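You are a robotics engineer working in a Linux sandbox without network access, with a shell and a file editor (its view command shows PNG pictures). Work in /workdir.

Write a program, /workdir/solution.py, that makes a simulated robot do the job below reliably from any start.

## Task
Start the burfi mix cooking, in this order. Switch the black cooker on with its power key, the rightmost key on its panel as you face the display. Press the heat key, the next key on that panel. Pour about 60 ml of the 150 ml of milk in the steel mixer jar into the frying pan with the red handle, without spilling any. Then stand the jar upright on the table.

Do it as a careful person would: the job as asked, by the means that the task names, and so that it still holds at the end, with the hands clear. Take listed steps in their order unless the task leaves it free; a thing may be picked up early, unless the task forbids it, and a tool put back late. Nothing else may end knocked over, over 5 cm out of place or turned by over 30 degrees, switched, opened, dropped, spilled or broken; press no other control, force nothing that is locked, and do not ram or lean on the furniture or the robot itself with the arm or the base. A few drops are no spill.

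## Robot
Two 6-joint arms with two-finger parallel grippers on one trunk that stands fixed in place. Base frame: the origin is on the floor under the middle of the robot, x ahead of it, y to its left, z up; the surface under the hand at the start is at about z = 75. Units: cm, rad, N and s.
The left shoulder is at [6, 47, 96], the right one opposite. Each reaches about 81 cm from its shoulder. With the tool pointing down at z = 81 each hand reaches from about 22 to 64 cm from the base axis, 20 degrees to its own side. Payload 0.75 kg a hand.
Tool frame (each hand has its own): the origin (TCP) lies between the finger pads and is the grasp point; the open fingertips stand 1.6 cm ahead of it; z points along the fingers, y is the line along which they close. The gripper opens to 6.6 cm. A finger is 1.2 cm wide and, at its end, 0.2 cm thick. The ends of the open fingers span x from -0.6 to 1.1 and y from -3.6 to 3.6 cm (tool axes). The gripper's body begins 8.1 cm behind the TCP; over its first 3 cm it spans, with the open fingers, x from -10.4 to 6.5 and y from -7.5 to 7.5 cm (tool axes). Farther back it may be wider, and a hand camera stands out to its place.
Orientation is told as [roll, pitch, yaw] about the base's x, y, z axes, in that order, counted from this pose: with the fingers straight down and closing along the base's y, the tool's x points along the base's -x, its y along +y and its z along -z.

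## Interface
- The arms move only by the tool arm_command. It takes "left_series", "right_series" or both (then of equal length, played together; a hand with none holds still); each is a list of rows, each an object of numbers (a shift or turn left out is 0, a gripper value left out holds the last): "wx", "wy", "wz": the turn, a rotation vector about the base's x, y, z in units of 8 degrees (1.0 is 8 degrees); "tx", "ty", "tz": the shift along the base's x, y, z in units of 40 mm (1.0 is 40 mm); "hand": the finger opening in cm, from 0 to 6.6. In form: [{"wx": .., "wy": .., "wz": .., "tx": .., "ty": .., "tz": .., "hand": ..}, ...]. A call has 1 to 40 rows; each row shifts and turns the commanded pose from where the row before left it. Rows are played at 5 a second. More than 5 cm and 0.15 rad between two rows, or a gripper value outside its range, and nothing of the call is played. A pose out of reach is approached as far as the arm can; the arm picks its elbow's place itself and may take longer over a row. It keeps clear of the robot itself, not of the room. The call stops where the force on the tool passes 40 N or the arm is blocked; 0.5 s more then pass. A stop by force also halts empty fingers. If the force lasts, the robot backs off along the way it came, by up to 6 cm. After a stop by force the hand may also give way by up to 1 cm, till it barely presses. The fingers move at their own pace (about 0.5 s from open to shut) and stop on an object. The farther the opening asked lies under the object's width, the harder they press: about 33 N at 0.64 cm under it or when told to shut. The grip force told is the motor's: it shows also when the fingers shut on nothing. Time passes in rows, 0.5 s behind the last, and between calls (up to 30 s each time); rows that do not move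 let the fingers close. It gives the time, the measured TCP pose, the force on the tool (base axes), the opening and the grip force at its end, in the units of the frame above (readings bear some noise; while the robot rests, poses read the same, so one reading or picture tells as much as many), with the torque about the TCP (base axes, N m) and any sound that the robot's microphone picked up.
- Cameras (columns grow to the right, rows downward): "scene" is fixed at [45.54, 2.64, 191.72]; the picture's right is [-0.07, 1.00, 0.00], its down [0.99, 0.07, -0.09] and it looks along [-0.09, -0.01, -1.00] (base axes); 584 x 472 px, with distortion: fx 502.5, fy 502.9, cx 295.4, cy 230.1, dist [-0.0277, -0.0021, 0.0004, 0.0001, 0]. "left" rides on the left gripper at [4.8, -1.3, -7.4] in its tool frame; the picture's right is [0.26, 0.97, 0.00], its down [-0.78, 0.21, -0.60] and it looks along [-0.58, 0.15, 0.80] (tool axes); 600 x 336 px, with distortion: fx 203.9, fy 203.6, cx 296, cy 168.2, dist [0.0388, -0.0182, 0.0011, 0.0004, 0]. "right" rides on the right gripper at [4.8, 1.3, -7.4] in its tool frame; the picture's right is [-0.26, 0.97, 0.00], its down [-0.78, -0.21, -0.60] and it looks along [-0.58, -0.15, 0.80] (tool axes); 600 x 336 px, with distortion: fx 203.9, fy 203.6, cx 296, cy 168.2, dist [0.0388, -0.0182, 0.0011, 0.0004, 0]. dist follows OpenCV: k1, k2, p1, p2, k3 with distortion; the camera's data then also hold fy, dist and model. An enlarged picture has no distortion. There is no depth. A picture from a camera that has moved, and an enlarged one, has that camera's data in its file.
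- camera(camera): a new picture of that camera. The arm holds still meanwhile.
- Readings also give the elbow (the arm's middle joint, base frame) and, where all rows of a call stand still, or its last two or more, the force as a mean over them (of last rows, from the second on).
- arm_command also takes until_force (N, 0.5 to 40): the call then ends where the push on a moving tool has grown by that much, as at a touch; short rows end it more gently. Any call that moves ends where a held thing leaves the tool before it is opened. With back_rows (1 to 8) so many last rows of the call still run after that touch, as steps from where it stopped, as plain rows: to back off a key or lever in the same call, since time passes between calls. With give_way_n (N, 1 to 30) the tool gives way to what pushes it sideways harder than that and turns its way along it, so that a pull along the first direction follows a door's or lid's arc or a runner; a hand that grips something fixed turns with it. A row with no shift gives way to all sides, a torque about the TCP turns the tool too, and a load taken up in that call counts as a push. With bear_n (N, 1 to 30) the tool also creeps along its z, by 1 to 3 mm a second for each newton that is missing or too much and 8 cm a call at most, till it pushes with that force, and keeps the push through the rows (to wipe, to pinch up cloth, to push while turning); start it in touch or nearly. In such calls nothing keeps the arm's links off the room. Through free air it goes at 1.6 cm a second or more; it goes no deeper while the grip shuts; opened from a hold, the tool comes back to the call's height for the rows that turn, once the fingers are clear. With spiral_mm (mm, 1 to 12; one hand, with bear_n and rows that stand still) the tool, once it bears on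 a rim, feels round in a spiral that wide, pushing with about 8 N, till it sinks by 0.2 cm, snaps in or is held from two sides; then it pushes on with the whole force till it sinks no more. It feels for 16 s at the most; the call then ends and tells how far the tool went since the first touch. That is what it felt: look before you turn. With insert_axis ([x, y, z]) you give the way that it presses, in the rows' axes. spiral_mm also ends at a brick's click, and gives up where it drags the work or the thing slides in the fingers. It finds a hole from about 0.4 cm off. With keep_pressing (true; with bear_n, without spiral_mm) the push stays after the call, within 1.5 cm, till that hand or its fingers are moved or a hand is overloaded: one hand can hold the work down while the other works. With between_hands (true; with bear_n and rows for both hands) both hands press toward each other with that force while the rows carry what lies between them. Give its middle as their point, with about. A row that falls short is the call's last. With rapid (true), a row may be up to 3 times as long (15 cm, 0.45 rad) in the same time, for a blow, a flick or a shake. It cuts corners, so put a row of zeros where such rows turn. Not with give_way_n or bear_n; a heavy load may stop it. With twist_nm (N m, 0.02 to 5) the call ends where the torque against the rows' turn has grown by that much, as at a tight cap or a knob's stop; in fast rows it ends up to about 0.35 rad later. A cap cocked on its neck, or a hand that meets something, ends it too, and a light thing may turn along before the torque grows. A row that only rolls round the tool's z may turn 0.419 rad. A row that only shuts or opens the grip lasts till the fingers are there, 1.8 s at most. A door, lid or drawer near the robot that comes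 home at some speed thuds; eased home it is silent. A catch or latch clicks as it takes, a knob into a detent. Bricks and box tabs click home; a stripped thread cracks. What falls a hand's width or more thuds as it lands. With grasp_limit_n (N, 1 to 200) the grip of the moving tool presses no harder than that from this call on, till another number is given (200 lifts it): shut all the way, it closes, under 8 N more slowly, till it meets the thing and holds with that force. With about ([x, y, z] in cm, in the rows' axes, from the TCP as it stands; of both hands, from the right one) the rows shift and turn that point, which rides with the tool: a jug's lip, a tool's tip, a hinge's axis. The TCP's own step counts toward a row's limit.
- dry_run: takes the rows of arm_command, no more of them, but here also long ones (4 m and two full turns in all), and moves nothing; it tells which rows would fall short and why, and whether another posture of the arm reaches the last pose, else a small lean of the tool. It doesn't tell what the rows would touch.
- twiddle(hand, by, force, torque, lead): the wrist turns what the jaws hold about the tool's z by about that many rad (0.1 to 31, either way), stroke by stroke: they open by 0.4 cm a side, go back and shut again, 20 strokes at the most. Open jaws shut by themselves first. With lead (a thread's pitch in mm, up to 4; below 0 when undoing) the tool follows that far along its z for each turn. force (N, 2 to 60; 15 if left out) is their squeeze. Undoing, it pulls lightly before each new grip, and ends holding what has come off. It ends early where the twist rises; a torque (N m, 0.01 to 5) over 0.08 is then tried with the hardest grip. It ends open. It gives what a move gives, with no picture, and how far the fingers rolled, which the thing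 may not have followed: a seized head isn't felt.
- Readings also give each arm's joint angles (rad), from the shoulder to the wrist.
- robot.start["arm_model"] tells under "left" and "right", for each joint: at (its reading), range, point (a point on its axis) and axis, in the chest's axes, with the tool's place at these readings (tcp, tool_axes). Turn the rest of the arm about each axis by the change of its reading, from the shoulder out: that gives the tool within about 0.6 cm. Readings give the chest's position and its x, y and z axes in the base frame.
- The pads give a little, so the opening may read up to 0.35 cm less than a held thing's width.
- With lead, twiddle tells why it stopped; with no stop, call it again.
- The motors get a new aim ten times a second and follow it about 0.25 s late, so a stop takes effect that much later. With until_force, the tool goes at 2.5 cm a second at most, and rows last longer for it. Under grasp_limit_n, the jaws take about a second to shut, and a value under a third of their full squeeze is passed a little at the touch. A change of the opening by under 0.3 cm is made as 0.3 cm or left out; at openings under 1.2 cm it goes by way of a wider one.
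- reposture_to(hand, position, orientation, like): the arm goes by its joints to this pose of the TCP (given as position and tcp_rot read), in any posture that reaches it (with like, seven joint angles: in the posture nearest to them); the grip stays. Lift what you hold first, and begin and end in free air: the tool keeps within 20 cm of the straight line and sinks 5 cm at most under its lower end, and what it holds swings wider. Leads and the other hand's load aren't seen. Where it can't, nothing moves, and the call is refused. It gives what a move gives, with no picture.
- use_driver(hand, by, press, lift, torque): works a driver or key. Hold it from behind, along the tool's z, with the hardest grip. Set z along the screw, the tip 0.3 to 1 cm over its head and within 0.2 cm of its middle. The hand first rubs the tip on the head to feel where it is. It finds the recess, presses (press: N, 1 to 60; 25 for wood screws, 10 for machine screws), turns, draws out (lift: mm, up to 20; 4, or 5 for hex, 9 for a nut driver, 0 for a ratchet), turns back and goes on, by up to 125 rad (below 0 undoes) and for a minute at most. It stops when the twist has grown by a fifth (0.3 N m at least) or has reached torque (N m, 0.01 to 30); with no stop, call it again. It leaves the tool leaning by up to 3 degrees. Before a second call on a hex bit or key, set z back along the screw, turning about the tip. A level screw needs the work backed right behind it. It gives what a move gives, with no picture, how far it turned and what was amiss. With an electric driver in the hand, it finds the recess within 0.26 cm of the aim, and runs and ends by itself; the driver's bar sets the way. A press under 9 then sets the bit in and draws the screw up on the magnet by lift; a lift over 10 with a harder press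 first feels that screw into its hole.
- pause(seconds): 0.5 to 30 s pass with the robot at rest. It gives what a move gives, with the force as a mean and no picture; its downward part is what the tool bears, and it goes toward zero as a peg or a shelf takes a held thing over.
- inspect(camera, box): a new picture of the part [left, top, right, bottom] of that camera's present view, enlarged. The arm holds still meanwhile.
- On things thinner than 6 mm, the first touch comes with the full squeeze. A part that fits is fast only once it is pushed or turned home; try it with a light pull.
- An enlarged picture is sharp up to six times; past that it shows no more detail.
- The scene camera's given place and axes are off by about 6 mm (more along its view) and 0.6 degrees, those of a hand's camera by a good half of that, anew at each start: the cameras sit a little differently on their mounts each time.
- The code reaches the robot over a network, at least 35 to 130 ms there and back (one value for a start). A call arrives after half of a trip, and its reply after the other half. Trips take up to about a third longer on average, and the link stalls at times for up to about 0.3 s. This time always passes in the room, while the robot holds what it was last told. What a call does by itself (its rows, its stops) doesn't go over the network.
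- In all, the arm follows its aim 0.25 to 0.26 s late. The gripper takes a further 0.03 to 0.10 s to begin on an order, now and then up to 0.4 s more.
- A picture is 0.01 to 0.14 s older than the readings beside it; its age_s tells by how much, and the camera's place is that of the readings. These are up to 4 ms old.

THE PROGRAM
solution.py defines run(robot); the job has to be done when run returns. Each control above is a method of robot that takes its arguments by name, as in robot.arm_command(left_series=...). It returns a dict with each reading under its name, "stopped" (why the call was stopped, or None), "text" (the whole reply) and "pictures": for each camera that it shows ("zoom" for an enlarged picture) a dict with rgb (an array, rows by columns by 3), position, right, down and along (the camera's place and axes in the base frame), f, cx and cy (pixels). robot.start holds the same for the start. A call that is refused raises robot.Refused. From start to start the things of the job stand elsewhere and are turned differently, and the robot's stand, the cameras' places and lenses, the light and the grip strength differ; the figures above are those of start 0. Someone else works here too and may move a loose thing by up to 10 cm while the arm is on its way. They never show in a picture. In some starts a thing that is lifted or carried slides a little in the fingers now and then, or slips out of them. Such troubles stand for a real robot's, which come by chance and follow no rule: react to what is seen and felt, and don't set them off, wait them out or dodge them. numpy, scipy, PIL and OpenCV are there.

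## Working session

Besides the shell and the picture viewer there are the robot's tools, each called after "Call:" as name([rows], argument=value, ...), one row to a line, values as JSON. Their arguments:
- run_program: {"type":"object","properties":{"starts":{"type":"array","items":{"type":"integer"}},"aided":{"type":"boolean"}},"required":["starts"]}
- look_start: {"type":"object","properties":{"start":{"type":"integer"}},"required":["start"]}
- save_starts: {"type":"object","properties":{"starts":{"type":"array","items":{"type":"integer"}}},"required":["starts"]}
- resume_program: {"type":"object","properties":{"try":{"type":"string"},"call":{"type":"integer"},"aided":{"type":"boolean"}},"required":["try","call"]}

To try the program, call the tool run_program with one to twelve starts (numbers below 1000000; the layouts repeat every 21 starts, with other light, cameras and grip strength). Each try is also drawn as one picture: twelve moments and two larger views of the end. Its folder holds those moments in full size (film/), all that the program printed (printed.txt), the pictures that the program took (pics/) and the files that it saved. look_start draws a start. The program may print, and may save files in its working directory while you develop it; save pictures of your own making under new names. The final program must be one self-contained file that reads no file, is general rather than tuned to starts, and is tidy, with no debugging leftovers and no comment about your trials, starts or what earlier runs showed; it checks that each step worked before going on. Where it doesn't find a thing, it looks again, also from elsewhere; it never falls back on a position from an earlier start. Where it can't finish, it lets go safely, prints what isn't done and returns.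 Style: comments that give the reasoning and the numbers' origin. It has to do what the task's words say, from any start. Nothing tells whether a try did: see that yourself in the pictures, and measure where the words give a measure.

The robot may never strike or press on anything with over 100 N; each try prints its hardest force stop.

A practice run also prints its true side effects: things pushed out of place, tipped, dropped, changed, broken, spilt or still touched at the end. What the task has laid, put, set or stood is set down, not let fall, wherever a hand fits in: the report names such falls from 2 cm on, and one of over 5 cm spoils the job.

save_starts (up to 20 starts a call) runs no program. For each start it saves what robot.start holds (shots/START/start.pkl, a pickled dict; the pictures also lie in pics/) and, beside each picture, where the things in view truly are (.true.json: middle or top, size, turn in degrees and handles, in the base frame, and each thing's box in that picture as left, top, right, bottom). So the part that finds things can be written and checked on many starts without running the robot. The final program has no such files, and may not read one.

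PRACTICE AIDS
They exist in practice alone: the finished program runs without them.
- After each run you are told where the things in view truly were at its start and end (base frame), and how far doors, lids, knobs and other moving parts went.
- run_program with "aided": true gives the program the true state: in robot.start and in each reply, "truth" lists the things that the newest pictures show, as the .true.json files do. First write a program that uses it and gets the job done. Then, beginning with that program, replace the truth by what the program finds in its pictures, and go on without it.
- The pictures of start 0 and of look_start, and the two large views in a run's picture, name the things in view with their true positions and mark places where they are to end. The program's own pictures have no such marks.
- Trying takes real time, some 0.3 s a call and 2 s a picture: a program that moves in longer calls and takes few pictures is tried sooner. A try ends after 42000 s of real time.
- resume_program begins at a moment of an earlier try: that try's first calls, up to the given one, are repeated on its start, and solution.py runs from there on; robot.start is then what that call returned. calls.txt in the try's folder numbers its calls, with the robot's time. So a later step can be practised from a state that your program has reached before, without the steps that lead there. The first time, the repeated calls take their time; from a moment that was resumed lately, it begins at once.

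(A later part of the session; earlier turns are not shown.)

Call:
run_program(starts=[420,421,422,423,424,425,426,427,428,429,430])

```text
start 420: the program ran to its end; ended at 105 s after 74 calls; force stops 1, the hardest at 40 N; side effects: none; picture: runs/027_start420/film.png
truly, at the start (base frame, cm): power key middle [31.5, -17.5, 81.1], slid to -0.0 (shut 0.0, open 0.0); heat key middle [31.5, -15.2, 81.1], slid to -0.0 (shut 0.0, open 0.0); mixer jar middle [27.9, 24.8, 80.1], turned 78.0 degrees; frying pan middle [52.8, -3.2, 85.4], turned 41.0 degrees; plus key middle [31.5, 5.2, 81.1], slid to -0.0 (shut 0.0, open 0.0); minus key middle [31.5, 7.5, 81.1], slid to -0.0 (shut 0.0, open 0.0); induction cooker middle [48.2, -5.0, 78.1], turned 90.0 degrees; ghee lump middle [46.2, -27.2, 76.3]; checked towel middle [30.5, -34.2, 75.4], its own corners [[36.2, -44.8, 75.1], [35.9, -22.4, 75.1], [24.0, -24.0, 76.3], [24.4, -45.9, 75.7]], 34% lying open; flowered plate middle [48.7, -29.1, 76.0], turned 90.0 degrees; polythene sheet middle [52.3, -26.7, 76.4], its own corners [[58.5, -30.9, 77.1], [51.3, -19.4, 77.6], [51.4, -20.7, 77.7], [56.8, -30.8, 79.7]], 44% lying open
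truly, at the end (base frame, cm): power key middle [31.5, -17.5, 81.1], slid to -0.0 (shut 0.0, open 0.0); heat key middle [31.5, -15.2, 81.1], slid to -0.0 (shut 0.0, open 0.0); mixer jar middle [27.6, 24.7, 80.1], turned 71.0 degrees; frying pan middle [52.8, -3.2, 85.4], turned 41.0 degrees; grinding rotor middle [27.6, 24.7, 79.0], turned to -0.7 degrees (shut 0.0, open 360.0); minus key middle [31.5, 7.5, 81.1], slid to -0.0 (shut 0.0, open 0.0); plus key middle [31.5, 5.2, 81.1], slid to -0.0 (shut 0.0, open 0.0); mixer jar lid middle [27.8, 42.5, 76.9], turned 90.0 degrees; steel tumbler middle [30.5, -56.0, 80.0], turned 90.0 degrees; checked towel middle [30.5, -34.2, 75.4], its own corners [[36.2, -44.8, 75.1], [35.9, -22.4, 75.1], [24.0, -24.0, 76.3], [24.4, -45.9, 75.7]], 34% lying open; wooden paddle middle [38.2, 41.2, 75.5], turned 90.0 degrees; ghee jar lid middle [29.5, -66.5, 84.4], turned -110.0 degrees; speed knob middle [28.4, 52.7, 80.0], turned to 0.0 degrees (shut 0.0, open 120.0); ghee jar middle [29.5, -66.5, 79.9], turned -110.0 degrees; burfi portion middle [46.8, 44.9, 77.1]; ghee lump middle [46.2, -27.2, 76.3]
truly, parts that move: power key slides from 0 (shut) to 0 (open) mm: -0 at the start, -0 to -0 on the way, -0 at the end; heat key slides from 0 (shut) to 0 (open) mm: -0 at the start, -0 to -0 on the way, -0 at the end; plus key slides from 0 (shut) to 0 (open) mm: -0 at the start, -0 to -0 on the way, -0 at the end; minus key slides from 0 (shut) to 0 (open) mm: -0 at the start, -0 to -0 on the way, -0 at the end; speed knob turns from 0 (shut) to 120 (open) degrees: 0 at the start, 0 to 0 on the way, 0 at the end; grinding rotor turns from 0 (shut) to 360 (open) degrees: -0.7 at the start, -0.7 to -0.7 on the way, -0.7 at the end
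Both keys were pressed, 55 ml were poured, and the jar stands upright.

start 421: the program ran to its end; ended at 107 s after 76 calls; force stops 0; side effects: none; picture: runs/027_start421/film.png
truly, at the start (base frame, cm): power key middle [31.5, -12.5, 81.1], slid to -0.0 (shut 0.0, open 0.0); heat key middle [31.5, -10.2, 81.1], slid to -0.0 (shut 0.0, open 0.0); mixer jar middle [24.8, 26.7, 80.1], turned 72.0 degrees; frying pan middle [44.5, -1.2, 85.4], turned -72.0 degrees; minus key middle [31.4, 12.5, 81.1], slid to -0.0 (shut 0.0, open 0.0); plus key middle [31.4, 10.2, 81.1], slid to -0.0 (shut 0.0, open 0.0); checked towel middle [30.5, -29.2, 75.4], its own corners [[36.2, -39.8, 75.1], [36.0, -17.4, 75.1], [24.1, -19.0, 76.3], [24.4, -40.9, 75.7]], 34% lying open; induction cooker middle [48.2, 0.0, 78.1], turned 90.0 degrees; ghee lump middle [46.2, -22.2, 76.3]; flowered plate middle [48.7, -24.1, 76.0], turned 90.0 degrees; polythene sheet middle [52.3, -21.7, 76.4], its own corners [[58.5, -25.9, 77.1], [51.3, -14.4, 77.6], [51.4, -15.7, 77.7], [56.8, -25.8, 79.7]], 44% lying open; white plate middle [54.9, 30.5, 76.0], turned 90.0 degrees; wooden paddle middle [38.2, 46.3, 75.5], turned 90.0 degrees
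truly, at the end (base frame, cm): power key middle [31.5, -12.5, 81.1], slid to -0.0 (shut 0.0, open 0.0); heat key middle [31.5, -10.2, 81.1], slid to -0.0 (shut 0.0, open 0.0); mixer jar middle [24.8, 26.7, 80.1], turned 62.0 degrees; frying pan middle [44.5, -1.2, 85.4], turned -72.0 degrees; grinding rotor middle [24.8, 26.7, 79.0], turned to -1.3 degrees (shut 0.0, open 360.0); minus key middle [31.4, 12.5, 81.1], slid to -0.0 (shut 0.0, open 0.0); steel tumbler middle [30.5, -51.0, 80.0], turned 90.0 degrees; ghee jar lid middle [29.5, -61.5, 84.4], turned -110.0 degrees; mixer jar lid middle [27.8, 47.5, 76.9], turned 90.0 degrees; checked towel middle [30.5, -29.2, 75.4], its own corners [[36.2, -39.8, 75.1], [36.0, -17.4, 75.1], [24.1, -19.0, 76.3], [24.4, -40.9, 75.7]], 34% lying open; ghee jar middle [29.5, -61.5, 79.9], turned -110.0 degrees; wooden paddle middle [38.2, 46.3, 75.5], turned 90.0 degrees; speed knob middle [28.4, 57.7, 80.0], turned to 0.0 degrees (shut 0.0, open 120.0); cardamom jar lid middle [31.0, -71.5, 83.2], turned -120.0 degrees; peanut bowl middle [49.0, -45.5, 77.1], turned 90.0 degrees; cardamom jar middle [31.0, -71.5, 79.3], turned -120.0 degrees
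truly, parts that move: power key slides from 0 (shut) to 0 (open) mm: -0 at the start, -0 to -0 on the way, -0 at the end; heat key slides from 0 (shut) to 0 (open) mm: -0 at the start, -0 to -0 on the way, -0 at the end; minus key slides from 0 (shut) to 0 (open) mm: -0 at the start, -0 to -0 on the way, -0 at the end; plus key slides from 0 (shut) to 0 (open) mm: -0 at the start, -0 to -0 on the way, -0 at the end; speed knob turns from 0 (shut) to 120 (open) degrees: 0 at the start, 0 to 0 on the way, 0 at the end; grinding rotor turns from 0 (shut) to 360 (open) degrees: -1.3 at the start, -1.3 to -1.3 on the way, -1.3 at the end
Both keys were pressed, 66 ml were poured, and the jar stands upright.

start 422: the program ran to its end; ended at 130 s after 98 calls; force stops 0; side effects: spilled 28 ml or g; spilled 28 ml, and the words allow no drop; something was spilt; picture: runs/027_start422/film.png
truly, at the start (base frame, cm): power key middle [36.4, -7.5, 81.1], slid to -0.0 (shut 0.0, open 0.0); heat key middle [36.4, -5.2, 81.1], slid to -0.0 (shut 0.0, open 0.0); mixer jar middle [30.9, 37.8, 80.1], turned 114.0 degrees; frying pan middle [52.0, 5.1, 85.4], turned -63.0 degrees; minus key middle [36.4, 17.5, 81.1], slid to -0.0 (shut 0.0, open 0.0); plus key middle [36.4, 15.2, 81.1], slid to -0.0 (shut 0.0, open 0.0); checked towel middle [35.5, -24.2, 75.4], its own corners [[41.2, -34.8, 75.1], [40.9, -12.4, 75.1], [29.0, -14.0, 76.3], [29.4, -35.9, 75.7]], 34% lying open; induction cooker middle [53.2, 5.0, 78.1], turned 90.0 degrees; ghee lump middle [51.2, -17.2, 76.3]; flowered plate middle [53.7, -19.1, 76.0], turned 90.0 degrees; polythene sheet middle [57.3, -16.7, 76.4], its own corners [[63.5, -20.9, 77.1], [56.3, -9.4, 77.6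], [56.4, -10.7, 77.7], [61.8, -20.8, 79.7]], 44% lying open
truly, at the end (base frame, cm): power key middle [36.5, -7.5, 81.1], slid to -0.0 (shut 0.0, open 0.0); heat key middle [36.5, -5.2, 81.1], slid to -0.0 (shut 0.0, open 0.0); mixer jar middle [28.7, 46.7, 80.9], turned 61.0 degrees; frying pan middle [52.0, 5.1, 85.4], turned -63.0 degrees; speed knob middle [33.4, 62.7, 80.0], turned to 0.0 degrees (shut 0.0, open 120.0); ghee jar lid middle [34.5, -56.5, 84.4], turned -110.0 degrees; mixer jar lid middle [33.4, 53.3, 76.9], turned 85.0 degrees; steel tumbler middle [35.5, -46.0, 80.0], turned 90.0 degrees; mixer grinder middle [38.4, 71.3, 81.6], turned -30.0 degrees; ghee jar middle [34.5, -56.5, 79.9], turned -110.0 degrees; wooden paddle middle [43.2, 51.2, 75.5], turned 90.0 degrees; cardamom jar lid middle [36.0, -66.5, 83.2], turned -120.0 degrees; checked towel middle [35.5, -24.2, 75.4], its own corners [[41.2, -34.8, 75.1], [40.9, -12.4, 75.1], [29.0, -14.0, 76.3], [29.4, -35.9, 75.7]], 34% lying open; burfi portion middle [51.8, 54.9, 77.1]; cardamom jar middle [36.0, -66.5, 79.3], turned -120.0 degrees; peanut bowl middle [54.0, -40.5, 77.1], turned 90.0 degrees
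truly, parts that move: power key slides from 0 (shut) to 0 (open) mm: -0 at the start, -0 to -0 on the way, -0 at the end; heat key slides from 0 (shut) to 0 (open) mm: -0 at the start, -0 to -0 on the way, -0 at the end; minus key slides from 0 (shut) to 0 (open) mm: -0 at the start, -0 to -0 on the way, -0 at the end; plus key slides from 0 (shut) to 0 (open) mm: -0 at the start, -0 to -0 on the way, -0 at the end; speed knob turns from 0 (shut) to 120 (open) degrees: 0 at the start, 0 to 0 on the way, 0 at the end; grinding rotor turns from 0 (shut) to 360 (open) degrees: -1 at the start, -1 to -1 on the way, -1 at the end
The jar slipped out of the fingers; milk may have been spilled.
Stopped, because the jar wasn't found standing upright on the table. Not done: pouring the milk and standing the jar.

start 423: the program ran to its end; ended at 106 s after 76 calls; force stops 0; side effects: none; picture: runs/027_start423/film.png
truly, at the start (base frame, cm): power key middle [31.5, -12.5, 81.1], slid to -0.0 (shut 0.0, open 0.0); heat key middle [31.5, -10.2, 81.1], slid to -0.0 (shut 0.0, open 0.0); mixer jar middle [33.3, 27.3, 80.1], turned 105.0 degrees; frying pan middle [52.8, 0.6, 85.4], turned 26.0 degrees; minus key middle [31.4, 12.5, 81.1], slid to -0.0 (shut 0.0, open 0.0); plus key middle [31.4, 10.2, 81.1], slid to -0.0 (shut 0.0, open 0.0); induction cooker middle [48.2, 0.0, 78.1], turned 90.0 degrees; checked towel middle [30.5, -29.2, 75.4], its own corners [[36.2, -39.8, 75.1], [36.0, -17.4, 75.1], [24.1, -19.0, 76.3], [24.4, -40.9, 75.7]], 34% lying open; ghee lump middle [46.2, -22.2, 76.3]; flowered plate middle [48.7, -24.1, 76.0], turned 90.0 degrees; polythene sheet middle [52.3, -21.7, 76.4], its own corners [[58.5, -25.9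, 77.1], [51.3, -14.4, 77.6], [51.4, -15.7, 77.7], [56.8, -25.8, 79.7]], 44% lying open; white plate middle [54.9, 30.5, 76.0], turned 90.0 degrees; wooden paddle middle [38.2, 46.3, 75.5], turned 90.0 degrees; mixer jar lid middle [27.8, 47.5, 76.9], turned 90.0 degrees
truly, at the end (base frame, cm): power key middle [31.5, -12.5, 81.1], slid to -0.0 (shut 0.0, open 0.0); heat key middle [31.5, -10.2, 81.1], slid to -0.0 (shut 0.0, open 0.0); mixer jar middle [33.3, 27.2, 80.1], turned 99.0 degrees; frying pan middle [52.8, 0.6, 85.4], turned 26.0 degrees; grinding rotor middle [33.3, 27.2, 79.0], turned to 0.1 degrees (shut 0.0, open 360.0); minus key middle [31.4, 12.5, 81.1], slid to -0.0 (shut 0.0, open 0.0); plus key middle [31.4, 10.2, 81.1], slid to -0.0 (shut 0.0, open 0.0); steel tumbler middle [30.5, -51.0, 80.0], turned 90.0 degrees; ghee jar lid middle [29.5, -61.5, 84.4], turned -110.0 degrees; mixer jar lid middle [27.8, 47.5, 76.9], turned 90.0 degrees; wooden paddle middle [38.2, 46.3, 75.5], turned 90.0 degrees; checked towel middle [30.5, -29.2, 75.4], its own corners [[36.2, -39.8, 75.1], [36.0, -17.4, 75.1], [24.1, -19.0, 76.3], [24.4, -40.9, 75.7]], 34% lying open; ghee jar middle [29.5, -61.5, 79.9], turned -110.0 degrees; white plate middle [54.9, 30.5, 76.0], turned 90.0 degrees; speed knob middle [28.4, 57.7, 80.0], turned to 0.0 degrees (shut 0.0, open 120.0); cardamom jar lid middle [31.0, -71.5, 83.2], turned -120.0 degrees
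truly, parts that move: power key slides from 0 (shut) to 0 (open) mm: -0 at the start, -0 to -0 on the way, -0 at the end; heat key slides from 0 (shut) to 0 (open) mm: -0 at the start, -0 to -0 on the way, -0 at the end; minus key slides from 0 (shut) to 0 (open) mm: -0 at the start, -0 to -0 on the way, -0 at the end; plus key slides from 0 (shut) to 0 (open) mm: -0 at the start, -0 to -0 on the way, -0 at the end; speed knob turns from 0 (shut) to 120 (open) degrees: 0 at the start, 0 to 0 on the way, 0 at the end; grinding rotor turns from 0 (shut) to 360 (open) degrees: 0 at the start, 0 to 0.1 on the way, 0.1 at the end
Both keys were pressed, 62 ml were poured, and the jar stands upright.

start 424: the program ran to its end; ended at 103 s after 73 calls; force stops 0; side effects: none; picture: runs/027_start424/film.png
truly, at the start (base frame, cm): power key middle [31.5, -12.5, 81.1], slid to -0.0 (shut 0.0, open 0.0); heat key middle [31.5, -10.2, 81.1], slid to -0.0 (shut 0.0, open 0.0); mixer jar middle [29.4, 26.2, 80.1], turned -26.0 degrees; frying pan middle [46.5, -0.7, 85.4], turned -64.0 degrees; minus key middle [31.4, 12.5, 81.1], slid to -0.0 (shut 0.0, open 0.0); plus key middle [31.4, 10.2, 81.1], slid to -0.0 (shut 0.0, open 0.0); induction cooker middle [48.2, 0.0, 78.1], turned 90.0 degrees; checked towel middle [30.5, -29.2, 75.4], its own corners [[36.2, -39.8, 75.1], [36.0, -17.4, 75.1], [24.1, -19.0, 76.3], [24.4, -40.9, 75.7]], 34% lying open; ghee lump middle [46.2, -22.2, 76.3]; flowered plate middle [48.7, -24.1, 76.0], turned 90.0 degrees; polythene sheet middle [52.3, -21.7, 76.4], its own corners [[58.5, -25.9, 77.1], [51.3, -14.4, 77.6], [51.4, -15.7, 77.7], [56.8, -25.8, 79.7]], 44% lying open; white plate middle [54.9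, 30.5, 76.0], turned 90.0 degrees; wooden paddle middle [38.2, 46.3, 75.5], turned 90.0 degrees; mixer jar lid middle [27.8, 47.5, 76.9], turned 90.0 degrees
truly, at the end (base frame, cm): power key middle [31.5, -12.5, 81.1], slid to -0.0 (shut 0.0, open 0.0); heat key middle [31.5, -10.2, 81.1], slid to -0.0 (shut 0.0, open 0.0); mixer jar middle [29.5, 26.0, 80.1], turned -33.0 degrees; frying pan middle [46.5, -0.7, 85.4], turned -64.0 degrees; grinding rotor middle [29.5, 26.0, 79.0], turned to -0.1 degrees (shut 0.0, open 360.0); minus key middle [31.4, 12.5, 81.1], slid to -0.0 (shut 0.0, open 0.0); plus key middle [31.4, 10.2, 81.1], slid to -0.0 (shut 0.0, open 0.0); steel tumbler middle [30.5, -51.0, 80.0], turned 90.0 degrees; ghee jar lid middle [29.5, -61.5, 84.4], turned -110.0 degrees; mixer jar lid middle [27.8, 47.5, 76.9], turned 90.0 degrees; wooden paddle middle [38.2, 46.3, 75.5], turned 90.0 degrees; checked towel middle [30.5, -29.2, 75.4], its own corners [[36.2, -39.8, 75.1], [36.0, -17.4, 75.1], [24.1, -19.0, 76.3], [24.4, -40.9, 75.7]], 34% lying open; ghee jar middle [29.5, -61.5, 79.9], turned -110.0 degrees; speed knob middle [28.4, 57.7, 80.0], turned to 0.0 degrees (shut 0.0, open 120.0); cardamom jar lid middle [31.0, -71.5, 83.2], turned -120.0 degrees; peanut bowl middle [49.0, -45.5, 77.1], turned 90.0 degrees
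truly, parts that move: power key slides from 0 (shut) to 0 (open) mm: -0 at the start, -0 to -0 on the way, -0 at the end; heat key slides from 0 (shut) to 0 (open) mm: -0 at the start, -0 to -0 on the way, -0 at the end; minus key slides from 0 (shut) to 0 (open) mm: -0 at the start, -0 to -0 on the way, -0 at the end; plus key slides from 0 (shut) to 0 (open) mm: -0 at the start, -0 to -0 on the way, -0 at the end; speed knob turns from 0 (shut) to 120 (open) degrees: 0 at the start, 0 to 0 on the way, 0 at the end; grinding rotor turns from 0 (shut) to 360 (open) degrees: -0.1 at the start, -0.1 to -0.1 on the way, -0.1 at the end
Both keys were pressed, 64 ml were poured, and the jar stands upright.

start 425: the program ran to its end; ended at 116 s after 102 calls; force stops 0; side effects: mixer jar tipped; spilled 139 ml or g; spilled 139 ml, and the words allow no drop; something was spilt; picture: runs/027_start425/film.png
truly, at the start (base frame, cm): power key middle [31.5, -12.5, 81.1], slid to -0.0 (shut 0.0, open 0.0); heat key middle [31.5, -10.2, 81.1], slid to -0.0 (shut 0.0, open 0.0); mixer jar middle [24.9, 26.8, 80.1], turned 10.0 degrees; frying pan middle [51.5, 1.5, 85.4], turned -48.0 degrees; minus key middle [31.4, 12.5, 81.1], slid to -0.0 (shut 0.0, open 0.0); plus key middle [31.4, 10.2, 81.1], slid to -0.0 (shut 0.0, open 0.0); checked towel middle [30.5, -29.2, 75.4], its own corners [[36.2, -39.8, 75.1], [36.0, -17.4, 75.1], [24.1, -19.0, 76.3], [24.4, -40.9, 75.7]], 34% lying open; induction cooker middle [48.2, 0.0, 78.1], turned 90.0 degrees; ghee lump middle [46.2, -22.2, 76.3]; flowered plate middle [48.7, -24.1, 76.0], turned 90.0 degrees; polythene sheet middle [52.3, -21.7, 76.4], its own corners [[58.5, -25.9, 77.1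], [51.3, -14.4, 77.6], [51.4, -15.7, 77.7], [56.8, -25.8, 79.7]], 44% lying open; white plate middle [54.9, 30.5, 76.0], turned 90.0 degrees; wooden paddle middle [38.2, 46.3, 75.5], turned 90.0 degrees
truly, at the end (base frame, cm): power key middle [31.5, -12.5, 81.1], slid to -0.0 (shut 0.0, open 0.0); heat key middle [31.5, -10.2, 81.1], slid to -0.0 (shut 0.0, open 0.0); mixer jar middle [23.8, 37.0, 79.6], turned -8.0 degrees; frying pan middle [51.5, 1.5, 85.4], turned -48.0 degrees; steel tumbler middle [30.5, -51.0, 80.0], turned 90.0 degrees; ghee jar lid middle [29.5, -61.5, 84.4], turned -110.0 degrees; mixer jar lid middle [28.0, 48.5, 76.9], turned 90.0 degrees; checked towel middle [30.5, -29.2, 75.4], its own corners [[36.2, -39.8, 75.1], [36.0, -17.4, 75.1], [24.1, -19.0, 76.3], [24.4, -40.9, 75.7]], 34% lying open; ghee jar middle [29.5, -61.5, 79.9], turned -110.0 degrees; wooden paddle middle [38.2, 46.3, 75.5], turned 90.0 degrees; burfi portion middle [46.7, 49.9, 77.1]; cardamom jar lid middle [31.0, -71.5, 83.2], turned -120.0 degrees; peanut bowl middle [49.0, -45.5, 77.1], turned 90.0 degrees; burfi portion middle [52.3, 55.8, 77.2]; wooden board middle [52.5, 52.5, 75.6], turned 93.0 degrees; cardamom jar middle [31.0, -71.5, 79.3], turned -120.0 degrees
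truly, parts that move: power key slides from 0 (shut) to 0 (open) mm: -0 at the start, -0 to -0 on the way, -0 at the end; heat key slides from 0 (shut) to 0 (open) mm: -0 at the start, -0 to -0 on the way, -0 at the end; minus key slides from 0 (shut) to 0 (open) mm: -0 at the start, -0 to -0 on the way, -0 at the end; plus key slides from 0 (shut) to 0 (open) mm: -0 at the start, -0 to -0 on the way, -0 at the end; speed knob turns from 0 (shut) to 120 (open) degrees: 0 at the start, 0 to 0 on the way, 0 at the end
The jar slipped out of the fingers; milk may have been spilled.
Stopped, because the jar wasn't found standing upright on the table. Not done: pouring the milk and standing the jar.

start 426: the program ran to its end; ended at 103 s after 73 calls; force stops 0; side effects: none; picture: runs/027_start426/film.png
truly, at the start (base frame, cm): power key middle [31.5, -7.5, 81.1], slid to -0.0 (shut 0.0, open 0.0); heat key middle [31.5, -5.2, 81.1], slid to -0.0 (shut 0.0, open 0.0); mixer jar middle [29.4, 28.2, 80.1], turned -8.0 degrees; frying pan middle [54.1, 0.9, 85.4], turned -12.0 degrees; minus key middle [31.4, 17.5, 81.1], slid to -0.0 (shut 0.0, open 0.0); plus key middle [31.4, 15.2, 81.1], slid to -0.0 (shut 0.0, open 0.0); checked towel middle [30.5, -24.2, 75.4], its own corners [[36.2, -34.8, 75.1], [35.9, -12.4, 75.1], [24.1, -14.0, 76.3], [24.4, -35.9, 75.7]], 34% lying open; ghee lump middle [46.2, -17.2, 76.3]; induction cooker middle [48.2, 5.0, 78.1], turned 90.0 degrees; flowered plate middle [48.7, -19.1, 76.0], turned 90.0 degrees; polythene sheet middle [52.3, -16.7, 76.4], its own corners [[58.5, -20.9, 77.1], [51.3, -9.4, 77.6], [51.4, -10.7, 77.7], [56.8, -20.8, 79.7]], 44% lying open; steel tumbler middle [30.5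, -46.0, 80.0], turned 90.0 degrees
truly, at the end (base frame, cm): power key middle [31.5, -7.5, 81.1], slid to -0.0 (shut 0.0, open 0.0); heat key middle [31.5, -5.2, 81.1], slid to -0.0 (shut 0.0, open 0.0); mixer jar middle [29.5, 28.1, 80.1], turned -13.0 degrees; frying pan middle [54.1, 0.9, 85.4], turned -12.0 degrees; grinding rotor middle [29.5, 28.1, 79.0], turned to 0.0 degrees (shut 0.0, open 360.0); minus key middle [31.4, 17.5, 81.1], slid to -0.0 (shut 0.0, open 0.0); plus key middle [31.4, 15.2, 81.1], slid to -0.0 (shut 0.0, open 0.0); ghee jar lid middle [29.5, -56.5, 84.4], turned -110.0 degrees; steel tumbler middle [30.5, -46.0, 80.0], turned 90.0 degrees; ghee jar middle [29.5, -56.5, 79.9], turned -110.0 degrees; mixer jar lid middle [27.8, 52.5, 76.9], turned 90.0 degrees; wooden paddle middle [38.2, 51.3, 75.5], turned 90.0 degrees; cardamom jar lid middle [31.0, -66.5, 83.2], turned -120.0 degrees; checked towel middle [30.5, -24.2, 75.4], its own corners [[36.2, -34.8, 75.1], [35.9, -12.4, 75.1], [24.1, -14.0, 76.3], [24.4, -35.9, 75.7]], 34% lying open; cardamom jar middle [31.0, -66.5, 79.3], turned -120.0 degrees; peanut bowl middle [49.0, -40.5, 77.1], turned 90.0 degrees
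truly, parts that move: power key slides from 0 (shut) to 0 (open) mm: -0 at the start, -0 to -0 on the way, -0 at the end; heat key slides from 0 (shut) to 0 (open) mm: -0 at the start, -0 to -0 on the way, -0 at the end; minus key slides from 0 (shut) to 0 (open) mm: -0 at the start, -0 to -0 on the way, -0 at the end; plus key slides from 0 (shut) to 0 (open) mm: -0 at the start, -0 to -0 on the way, -0 at the end; speed knob turns from 0 (shut) to 120 (open) degrees: 0 at the start, 0 to 0 on the way, 0 at the end; grinding rotor turns from 0 (shut) to 360 (open) degrees: 0 at the start, 0 to 0 on the way, 0 at the end
Both keys were pressed, 55 ml were poured, and the jar stands upright.

start 427: the program ran to its end; ended at 102 s after 73 calls; force stops 0; side effects: none; picture: runs/027_start427/film.png
truly, at the start (base frame, cm): power key middle [36.4, -12.5, 81.1], slid to -0.0 (shut 0.0, open 0.0); heat key middle [36.4, -10.2, 81.1], slid to -0.0 (shut 0.0, open 0.0); mixer jar middle [33.8, 27.4, 80.1], turned 13.0 degrees; frying pan middle [47.7, -2.1, 85.4], turned -97.0 degrees; plus key middle [36.4, 10.2, 81.1], slid to -0.0 (shut 0.0, open 0.0); minus key middle [36.4, 12.5, 81.1], slid to -0.0 (shut 0.0, open 0.0); checked towel middle [35.5, -29.2, 75.4], its own corners [[41.2, -39.8, 75.1], [40.9, -17.4, 75.1], [29.0, -19.0, 76.3], [29.4, -40.9, 75.7]], 34% lying open; induction cooker middle [53.2, 0.0, 78.1], turned 90.0 degrees; ghee lump middle [51.2, -22.2, 76.3]; flowered plate middle [53.7, -24.1, 76.0], turned 90.0 degrees; polythene sheet middle [57.3, -21.7, 76.4], its own corners [[63.5, -25.9, 77.1], [56.3, -14.4, 77.6], [56.4, -15.7, 77.7], [61.8, -25.8, 79.7]], 44% lying open
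truly, at the end (base frame, cm): power key middle [36.5, -12.5, 81.1], slid to -0.0 (shut 0.0, open 0.0); heat key middle [36.5, -10.2, 81.1], slid to -0.0 (shut 0.0, open 0.0); mixer jar middle [33.7, 27.2, 80.1], turned -4.0 degrees; frying pan middle [47.7, -2.1, 85.4], turned -97.0 degrees; grinding rotor middle [33.7, 27.2, 79.0], turned to -0.5 degrees (shut 0.0, open 360.0); minus key middle [36.5, 12.5, 81.1], slid to -0.0 (shut 0.0, open 0.0); plus key middle [36.5, 10.2, 81.1], slid to -0.0 (shut 0.0, open 0.0); steel tumbler middle [35.5, -51.0, 80.0], turned 90.0 degrees; ghee jar lid middle [34.5, -61.5, 84.4], turned -110.0 degrees; mixer jar lid middle [32.8, 47.5, 76.9], turned 90.0 degrees; wooden paddle middle [43.2, 46.2, 75.5], turned 90.0 degrees; checked towel middle [35.5, -29.2, 75.4], its own corners [[41.2, -39.8, 75.1], [40.9, -17.4, 75.1], [29.0, -19.0, 76.3], [29.4, -40.9, 75.7]], 34% lying open; ghee jar middle [34.5, -61.5, 79.9], turned -110.0 degrees; speed knob middle [33.4, 57.7, 80.0], turned to 0.0 degrees (shut 0.0, open 120.0); cardamom jar lid middle [36.0, -71.5, 83.2], turned -120.0 degrees; burfi portion middle [51.8, 49.9, 77.1]
truly, parts that move: power key slides from 0 (shut) to 0 (open) mm: -0 at the start, -0 to -0 on the way, -0 at the end; heat key slides from 0 (shut) to 0 (open) mm: -0 at the start, -0 to -0 on the way, -0 at the end; plus key slides from 0 (shut) to 0 (open) mm: -0 at the start, -0 to -0 on the way, -0 at the end; minus key slides from 0 (shut) to 0 (open) mm: -0 at the start, -0 to -0 on the way, -0 at the end; speed knob turns from 0 (shut) to 120 (open) degrees: 0 at the start, 0 to 0 on the way, 0 at the end; grinding rotor turns from 0 (shut) to 360 (open) degrees: -0.5 at the start, -0.5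 to -0.5 on the way, -0.5 at the end
Both keys were pressed, 64 ml were poured, and the jar stands upright.

start 428: the program ran to its end; ended at 157 s after 101 calls; force stops 0; side effects: none; picture: runs/027_start428/film.png
truly, at the start (base frame, cm): power key middle [36.5, -12.5, 81.1], slid to -0.0 (shut 0.0, open 0.0); heat key middle [36.5, -10.2, 81.1], slid to -0.0 (shut 0.0, open 0.0); mixer jar middle [41.1, 26.2, 80.1], turned 35.0 degrees; frying pan middle [54.6, -1.9, 85.4], turned -111.0 degrees; minus key middle [36.5, 12.5, 81.1], slid to -0.0 (shut 0.0, open 0.0); plus key middle [36.5, 10.2, 81.1], slid to -0.0 (shut 0.0, open 0.0); induction cooker middle [53.2, 0.0, 78.1], turned 90.0 degrees; checked towel middle [35.5, -29.2, 75.4], its own corners [[41.2, -39.8, 75.1], [40.9, -17.4, 75.1], [29.0, -19.0, 76.3], [29.4, -40.9, 75.7]], 34% lying open; ghee lump middle [51.2, -22.2, 76.3]
truly, at the end (base frame, cm): power key middle [36.5, -12.5, 81.1], slid to -0.0 (shut 0.0, open 0.0); heat key middle [36.5, -10.2, 81.1], slid to -0.0 (shut 0.0, open 0.0); mixer jar middle [40.6, 25.8, 80.1], turned 31.0 degrees; frying pan middle [54.6, -1.9, 85.4], turned -111.0 degrees; grinding rotor middle [40.6, 25.8, 79.0], turned to 0.2 degrees (shut 0.0, open 360.0); minus key middle [36.5, 12.5, 81.1], slid to -0.0 (shut 0.0, open 0.0); plus key middle [36.5, 10.2, 81.1], slid to -0.0 (shut 0.0, open 0.0); wooden paddle middle [43.2, 46.2, 75.5], turned 90.0 degrees; steel tumbler middle [35.5, -51.0, 80.0], turned 90.0 degrees; mixer jar lid middle [32.8, 47.5, 76.9], turned 90.0 degrees; ghee jar lid middle [34.5, -61.5, 84.4], turned -110.0 degrees; white plate middle [59.9, 30.5, 76.0], turned 90.0 degrees; checked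 towel middle [35.5, -29.2, 75.4], its own corners [[41.2, -39.8, 75.1], [40.9, -17.4, 75.1], [29.0, -19.0, 76.3], [29.4, -40.9, 75.7]], 34% lying open; ghee jar middle [34.5, -61.5, 79.9], turned -110.0 degrees; burfi portion middle [51.8, 49.9, 77.1]; speed knob middle [33.4, 57.7, 80.0], turned to 0.0 degrees (shut 0.0, open 120.0)
truly, parts that move: power key slides from 0 (shut) to 0 (open) mm: -0 at the start, -0 to -0 on the way, -0 at the end; heat key slides from 0 (shut) to 0 (open) mm: -0 at the start, -0 to -0 on the way, -0 at the end; minus key slides from 0 (shut) to 0 (open) mm: -0 at the start, -0 to -0 on the way, -0 at the end; plus key slides from 0 (shut) to 0 (open) mm: -0 at the start, -0 to -0 on the way, -0 at the end; speed knob turns from 0 (shut) to 120 (open) degrees: 0 at the start, 0 to 0 on the way, 0 at the end; grinding rotor turns from 0 (shut) to 360 (open) degrees: 0.1 at the start, 0.1 to 0.2 on the way, 0.2 at the end
Both keys were pressed, 54 ml were poured, and the jar stands upright.

start 429: the program ran to its end; ended at 106 s after 73 calls; force stops 0; side effects: none; picture: runs/027_start429/film.png
truly, at the start (base frame, cm): power key middle [31.4, -7.5, 81.1], slid to -0.0 (shut 0.0, open 0.0); heat key middle [31.4, -5.2, 81.1], slid to -0.0 (shut 0.0, open 0.0); mixer jar middle [26.5, 38.1, 80.1], turned -37.0 degrees; frying pan middle [41.1, 7.3, 85.4], turned -105.0 degrees; induction cooker middle [48.2, 5.0, 78.1], turned 90.0 degrees; checked towel middle [30.5, -24.2, 75.4], its own corners [[36.2, -34.8, 75.1], [35.9, -12.4, 75.1], [24.0, -14.0, 76.3], [24.4, -35.9, 75.7]], 34% lying open; ghee lump middle [46.2, -17.2, 76.3]; flowered plate middle [48.7, -19.1, 76.0], turned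 90.0 degrees; polythene sheet middle [52.3, -16.7, 76.4], its own corners [[58.5, -20.9, 77.1], [51.3, -9.4, 77.6], [51.4, -10.7, 77.7], [56.8, -20.8, 79.7]], 44% lying open; white plate middle [54.9, 35.5, 76.0], turned 90.0 degrees; wooden paddle middle [38.2, 51.2, 75.5], turned 90.0 degrees; mixer jar lid middle [27.8, 52.5, 76.9], turned 90.0 degrees
truly, at the end (base frame, cm): power key middle [31.5, -7.5, 81.1], slid to -0.0 (shut 0.0, open 0.0); heat key middle [31.5, -5.2, 81.1], slid to -0.0 (shut 0.0, open 0.0); mixer jar middle [26.7, 38.0, 80.1], turned -44.0 degrees; frying pan middle [41.1, 7.3, 85.4], turned -105.0 degrees; grinding rotor middle [26.7, 38.0, 79.0], turned to 0.0 degrees (shut 0.0, open 360.0); ghee jar lid middle [29.5, -56.5, 84.4], turned -110.0 degrees; steel tumbler middle [30.5, -46.0, 80.0], turned 90.0 degrees; mixer jar lid middle [27.8, 52.5, 76.9], turned 90.0 degrees; minus key middle [31.5, 17.5, 81.1], slid to -0.0 (shut 0.0, open 0.0); plus key middle [31.5, 15.2, 81.1], slid to -0.0 (shut 0.0, open 0.0); ghee jar middle [29.5, -56.5, 79.9], turned -110.0 degrees; wooden paddle middle [38.2, 51.2, 75.5], turned 90.0 degrees; speed knob middle [28.4, 62.7, 80.0], turned to 0.0 degrees (shut 0.0, open 120.0); cardamom jar lid middle [31.0, -66.5, 83.2], turned -120.0 degrees; checked towel middle [30.5, -24.2, 75.4], its own corners [[36.2, -34.8, 75.1], [35.9, -12.4, 75.1], [24.0, -14.0, 76.3], [24.4, -35.9, 75.7]], 34% lying open; burfi portion middle [46.8, 54.9, 77.1]
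truly, parts that move: power key slides from 0 (shut) to 0 (open) mm: -0 at the start, -0 to -0 on the way, -0 at the end; heat key slides from 0 (shut) to 0 (open) mm: -0 at the start, -0 to -0 on the way, -0 at the end; speed knob turns from 0 (shut) to 120 (open) degrees: 0 at the start, 0 to 0 on the way, 0 at the end; plus key slides from 0 (shut) to 0 (open) mm: -0 at the start, -0 to -0 on the way, -0 at the end; minus key slides from 0 (shut) to 0 (open) mm: -0 at the start, -0 to -0 on the way, -0 at the end; grinding rotor turns from 0 (shut) to 360 (open) degrees: 0 at the start, 0 to 0 on the way, 0 at the end
Both keys were pressed, 60 ml were poured, and the jar stands upright.

start 430: the program ran to its end; ended at 108 s after 73 calls; force stops 0; side effects: none; picture: runs/027_start430/film.png
truly, at the start (base frame, cm): power key middle [31.5, -7.5, 81.1], slid to -0.0 (shut 0.0, open 0.0); heat key middle [31.5, -5.2, 81.1], slid to -0.0 (shut 0.0, open 0.0); mixer jar middle [28.6, 38.3, 80.1], turned 92.0 degrees; frying pan middle [47.6, 10.6, 85.4], turned 174.0 degrees; minus key middle [31.5, 17.5, 81.1], slid to -0.0 (shut 0.0, open 0.0); plus key middle [31.5, 15.2, 81.1], slid to -0.0 (shut 0.0, open 0.0); induction cooker middle [48.2, 5.0, 78.1], turned 90.0 degrees; checked towel middle [30.5, -24.2, 75.4], its own corners [[36.2, -34.8, 75.1], [35.9, -12.4, 75.1], [24.0, -14.0, 76.3], [24.4, -35.9, 75.7]], 34% lying open; ghee lump middle [46.2, -17.2, 76.3]; flowered plate middle [48.7, -19.1, 76.0], turned 90.0 degrees; polythene sheet middle [52.3, -16.7, 76.4], its own corners [[58.5, -20.9, 77.1], [51.3, -9.4, 77.6], [51.4, -10.7, 77.7], [56.8, -20.8, 79.7]], 44% lying open; wooden paddle middle [38.2,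 51.2, 75.5], turned 90.0 degrees; white plate middle [54.9, 35.5, 76.0], turned 90.0 degrees; mixer jar lid middle [27.8, 52.5, 76.9], turned 90.0 degrees
truly, at the end (base frame, cm): power key middle [31.5, -7.5, 81.1], slid to -0.0 (shut 0.0, open 0.0); heat key middle [31.5, -5.2, 81.1], slid to -0.0 (shut 0.0, open 0.0); mixer jar middle [28.9, 38.1, 80.1], turned 82.0 degrees; frying pan middle [47.6, 10.6, 85.4], turned 174.0 degrees; grinding rotor middle [28.9, 38.1, 79.0], turned to -0.9 degrees (shut 0.0, open 360.0); ghee jar lid middle [29.5, -56.5, 84.4], turned -110.0 degrees; mixer jar lid middle [27.8, 52.5, 76.9], turned 90.0 degrees; steel tumbler middle [30.5, -46.0, 80.0], turned 90.0 degrees; minus key middle [31.5, 17.5, 81.1], slid to -0.0 (shut 0.0, open 0.0); wooden paddle middle [38.2, 51.2, 75.5], turned 90.0 degrees; plus key middle [31.5, 15.2, 81.1], slid to -0.0 (shut 0.0, open 0.0); speed knob middle [28.4, 62.7, 80.0], turned to 0.0 degrees (shut 0.0, open 120.0); ghee jar middle [29.5, -56.5, 79.9], turned -110.0 degrees; cardamom jar lid middle [31.0, -66.5, 83.2], turned -120.0 degrees; checked towel middle [30.5, -24.2, 75.4], its own corners [[36.2, -34.8, 75.1], [35.9, -12.4, 75.1], [24.0, -14.0, 76.3], [24.4, -35.9, 75.7]], 34% lying open; burfi portion middle [46.8, 54.9, 77.1]
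truly, parts that move: power key slides from 0 (shut) to 0 (open) mm: -0 at the start, -0 to -0 on the way, -0 at the end; heat key slides from 0 (shut) to 0 (open) mm: -0 at the start, -0 to -0 on the way, -0 at the end; minus key slides from 0 (shut) to 0 (open) mm: -0 at the start, -0 to -0 on the way, -0 at the end; plus key slides from 0 (shut) to 0 (open) mm: -0 at the start, -0 to -0 on the way, -0 at the end; speed knob turns from 0 (shut) to 120 (open) degrees: 0 at the start, 0 to 0 on the way, 0 at the end; grinding rotor turns from 0 (shut) to 360 (open) degrees: -0.8 at the start, -0.9 to -0.8 on the way, -0.9 at the end
Both keys were pressed, 62 ml were poured, and the jar stands upright.
```

```bash
cd /workdir; ls runs | tail -15; cmp solution.py dev/final_a.py && echo same; for s in 422 425; do echo == $s; cat runs/027_start$s/printed.txt; cut -c1-220 runs/027_start$s/calls.txt | tail -25; done
```

```text
026_start340
026_start349
026_start357
026_start378
027_start420
027_start421
027_start422
027_start423
027_start424
027_start425
027_start426
027_start427
027_start428
027_start429
027_start430
same
== 422
The jar slipped out of the fingers; milk may have been spilled.
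Stopped, because the jar wasn't found standing upright on the table. Not done: pouring the milk and standing the jar.
74 98.2 s arm_command
75 98.3 s camera
76 102.8 s arm_command
77 102.9 s camera
78 105.2 s arm_command
79 105.3 s camera
80 105.5 s inspect
81 108.4 s pause
82 108.6 s inspect
83 111.5 s pause
84 111.6 s inspect
85 115.5 s pause
86 115.6 s inspect
87 118.9 s arm_command
88 119.0 s camera
89 119.2 s inspect
90 122.6 s arm_command
91 122.7 s camera
92 122.9 s inspect
93 124.1 s arm_command
94 125.7 s arm_command
95 126.8 s arm_command
96 127.9 s arm_command
97 128.9 s arm_command
98 130.0 s arm_command
== 425
The jar slipped out of the fingers; milk may have been spilled.
Stopped, because the jar wasn't found standing upright on the table. Not done: pouring the milk and standing the jar.
78 91.0 s camera
79 95.4 s arm_command
80 95.5 s camera
81 97.7 s arm_command
82 97.8 s camera
83 97.9 s inspect
84 99.2 s arm_command
85 99.3 s camera
86 99.4 s inspect
87 102.0 s arm_command
88 102.0 s camera
89 102.1 s inspect
90 104.3 s arm_command
91 104.3 s camera
92 104.4 s inspect
93 104.7 s inspect
94 107.4 s arm_command
95 107.5 s camera
96 107.6 s inspect
97 108.8 s arm_command
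98 112.4 s arm_command
99 113.3 s arm_command
100 114.3 s arm_command
101 115.3 s arm_command
102 116.3 s arm_command
```

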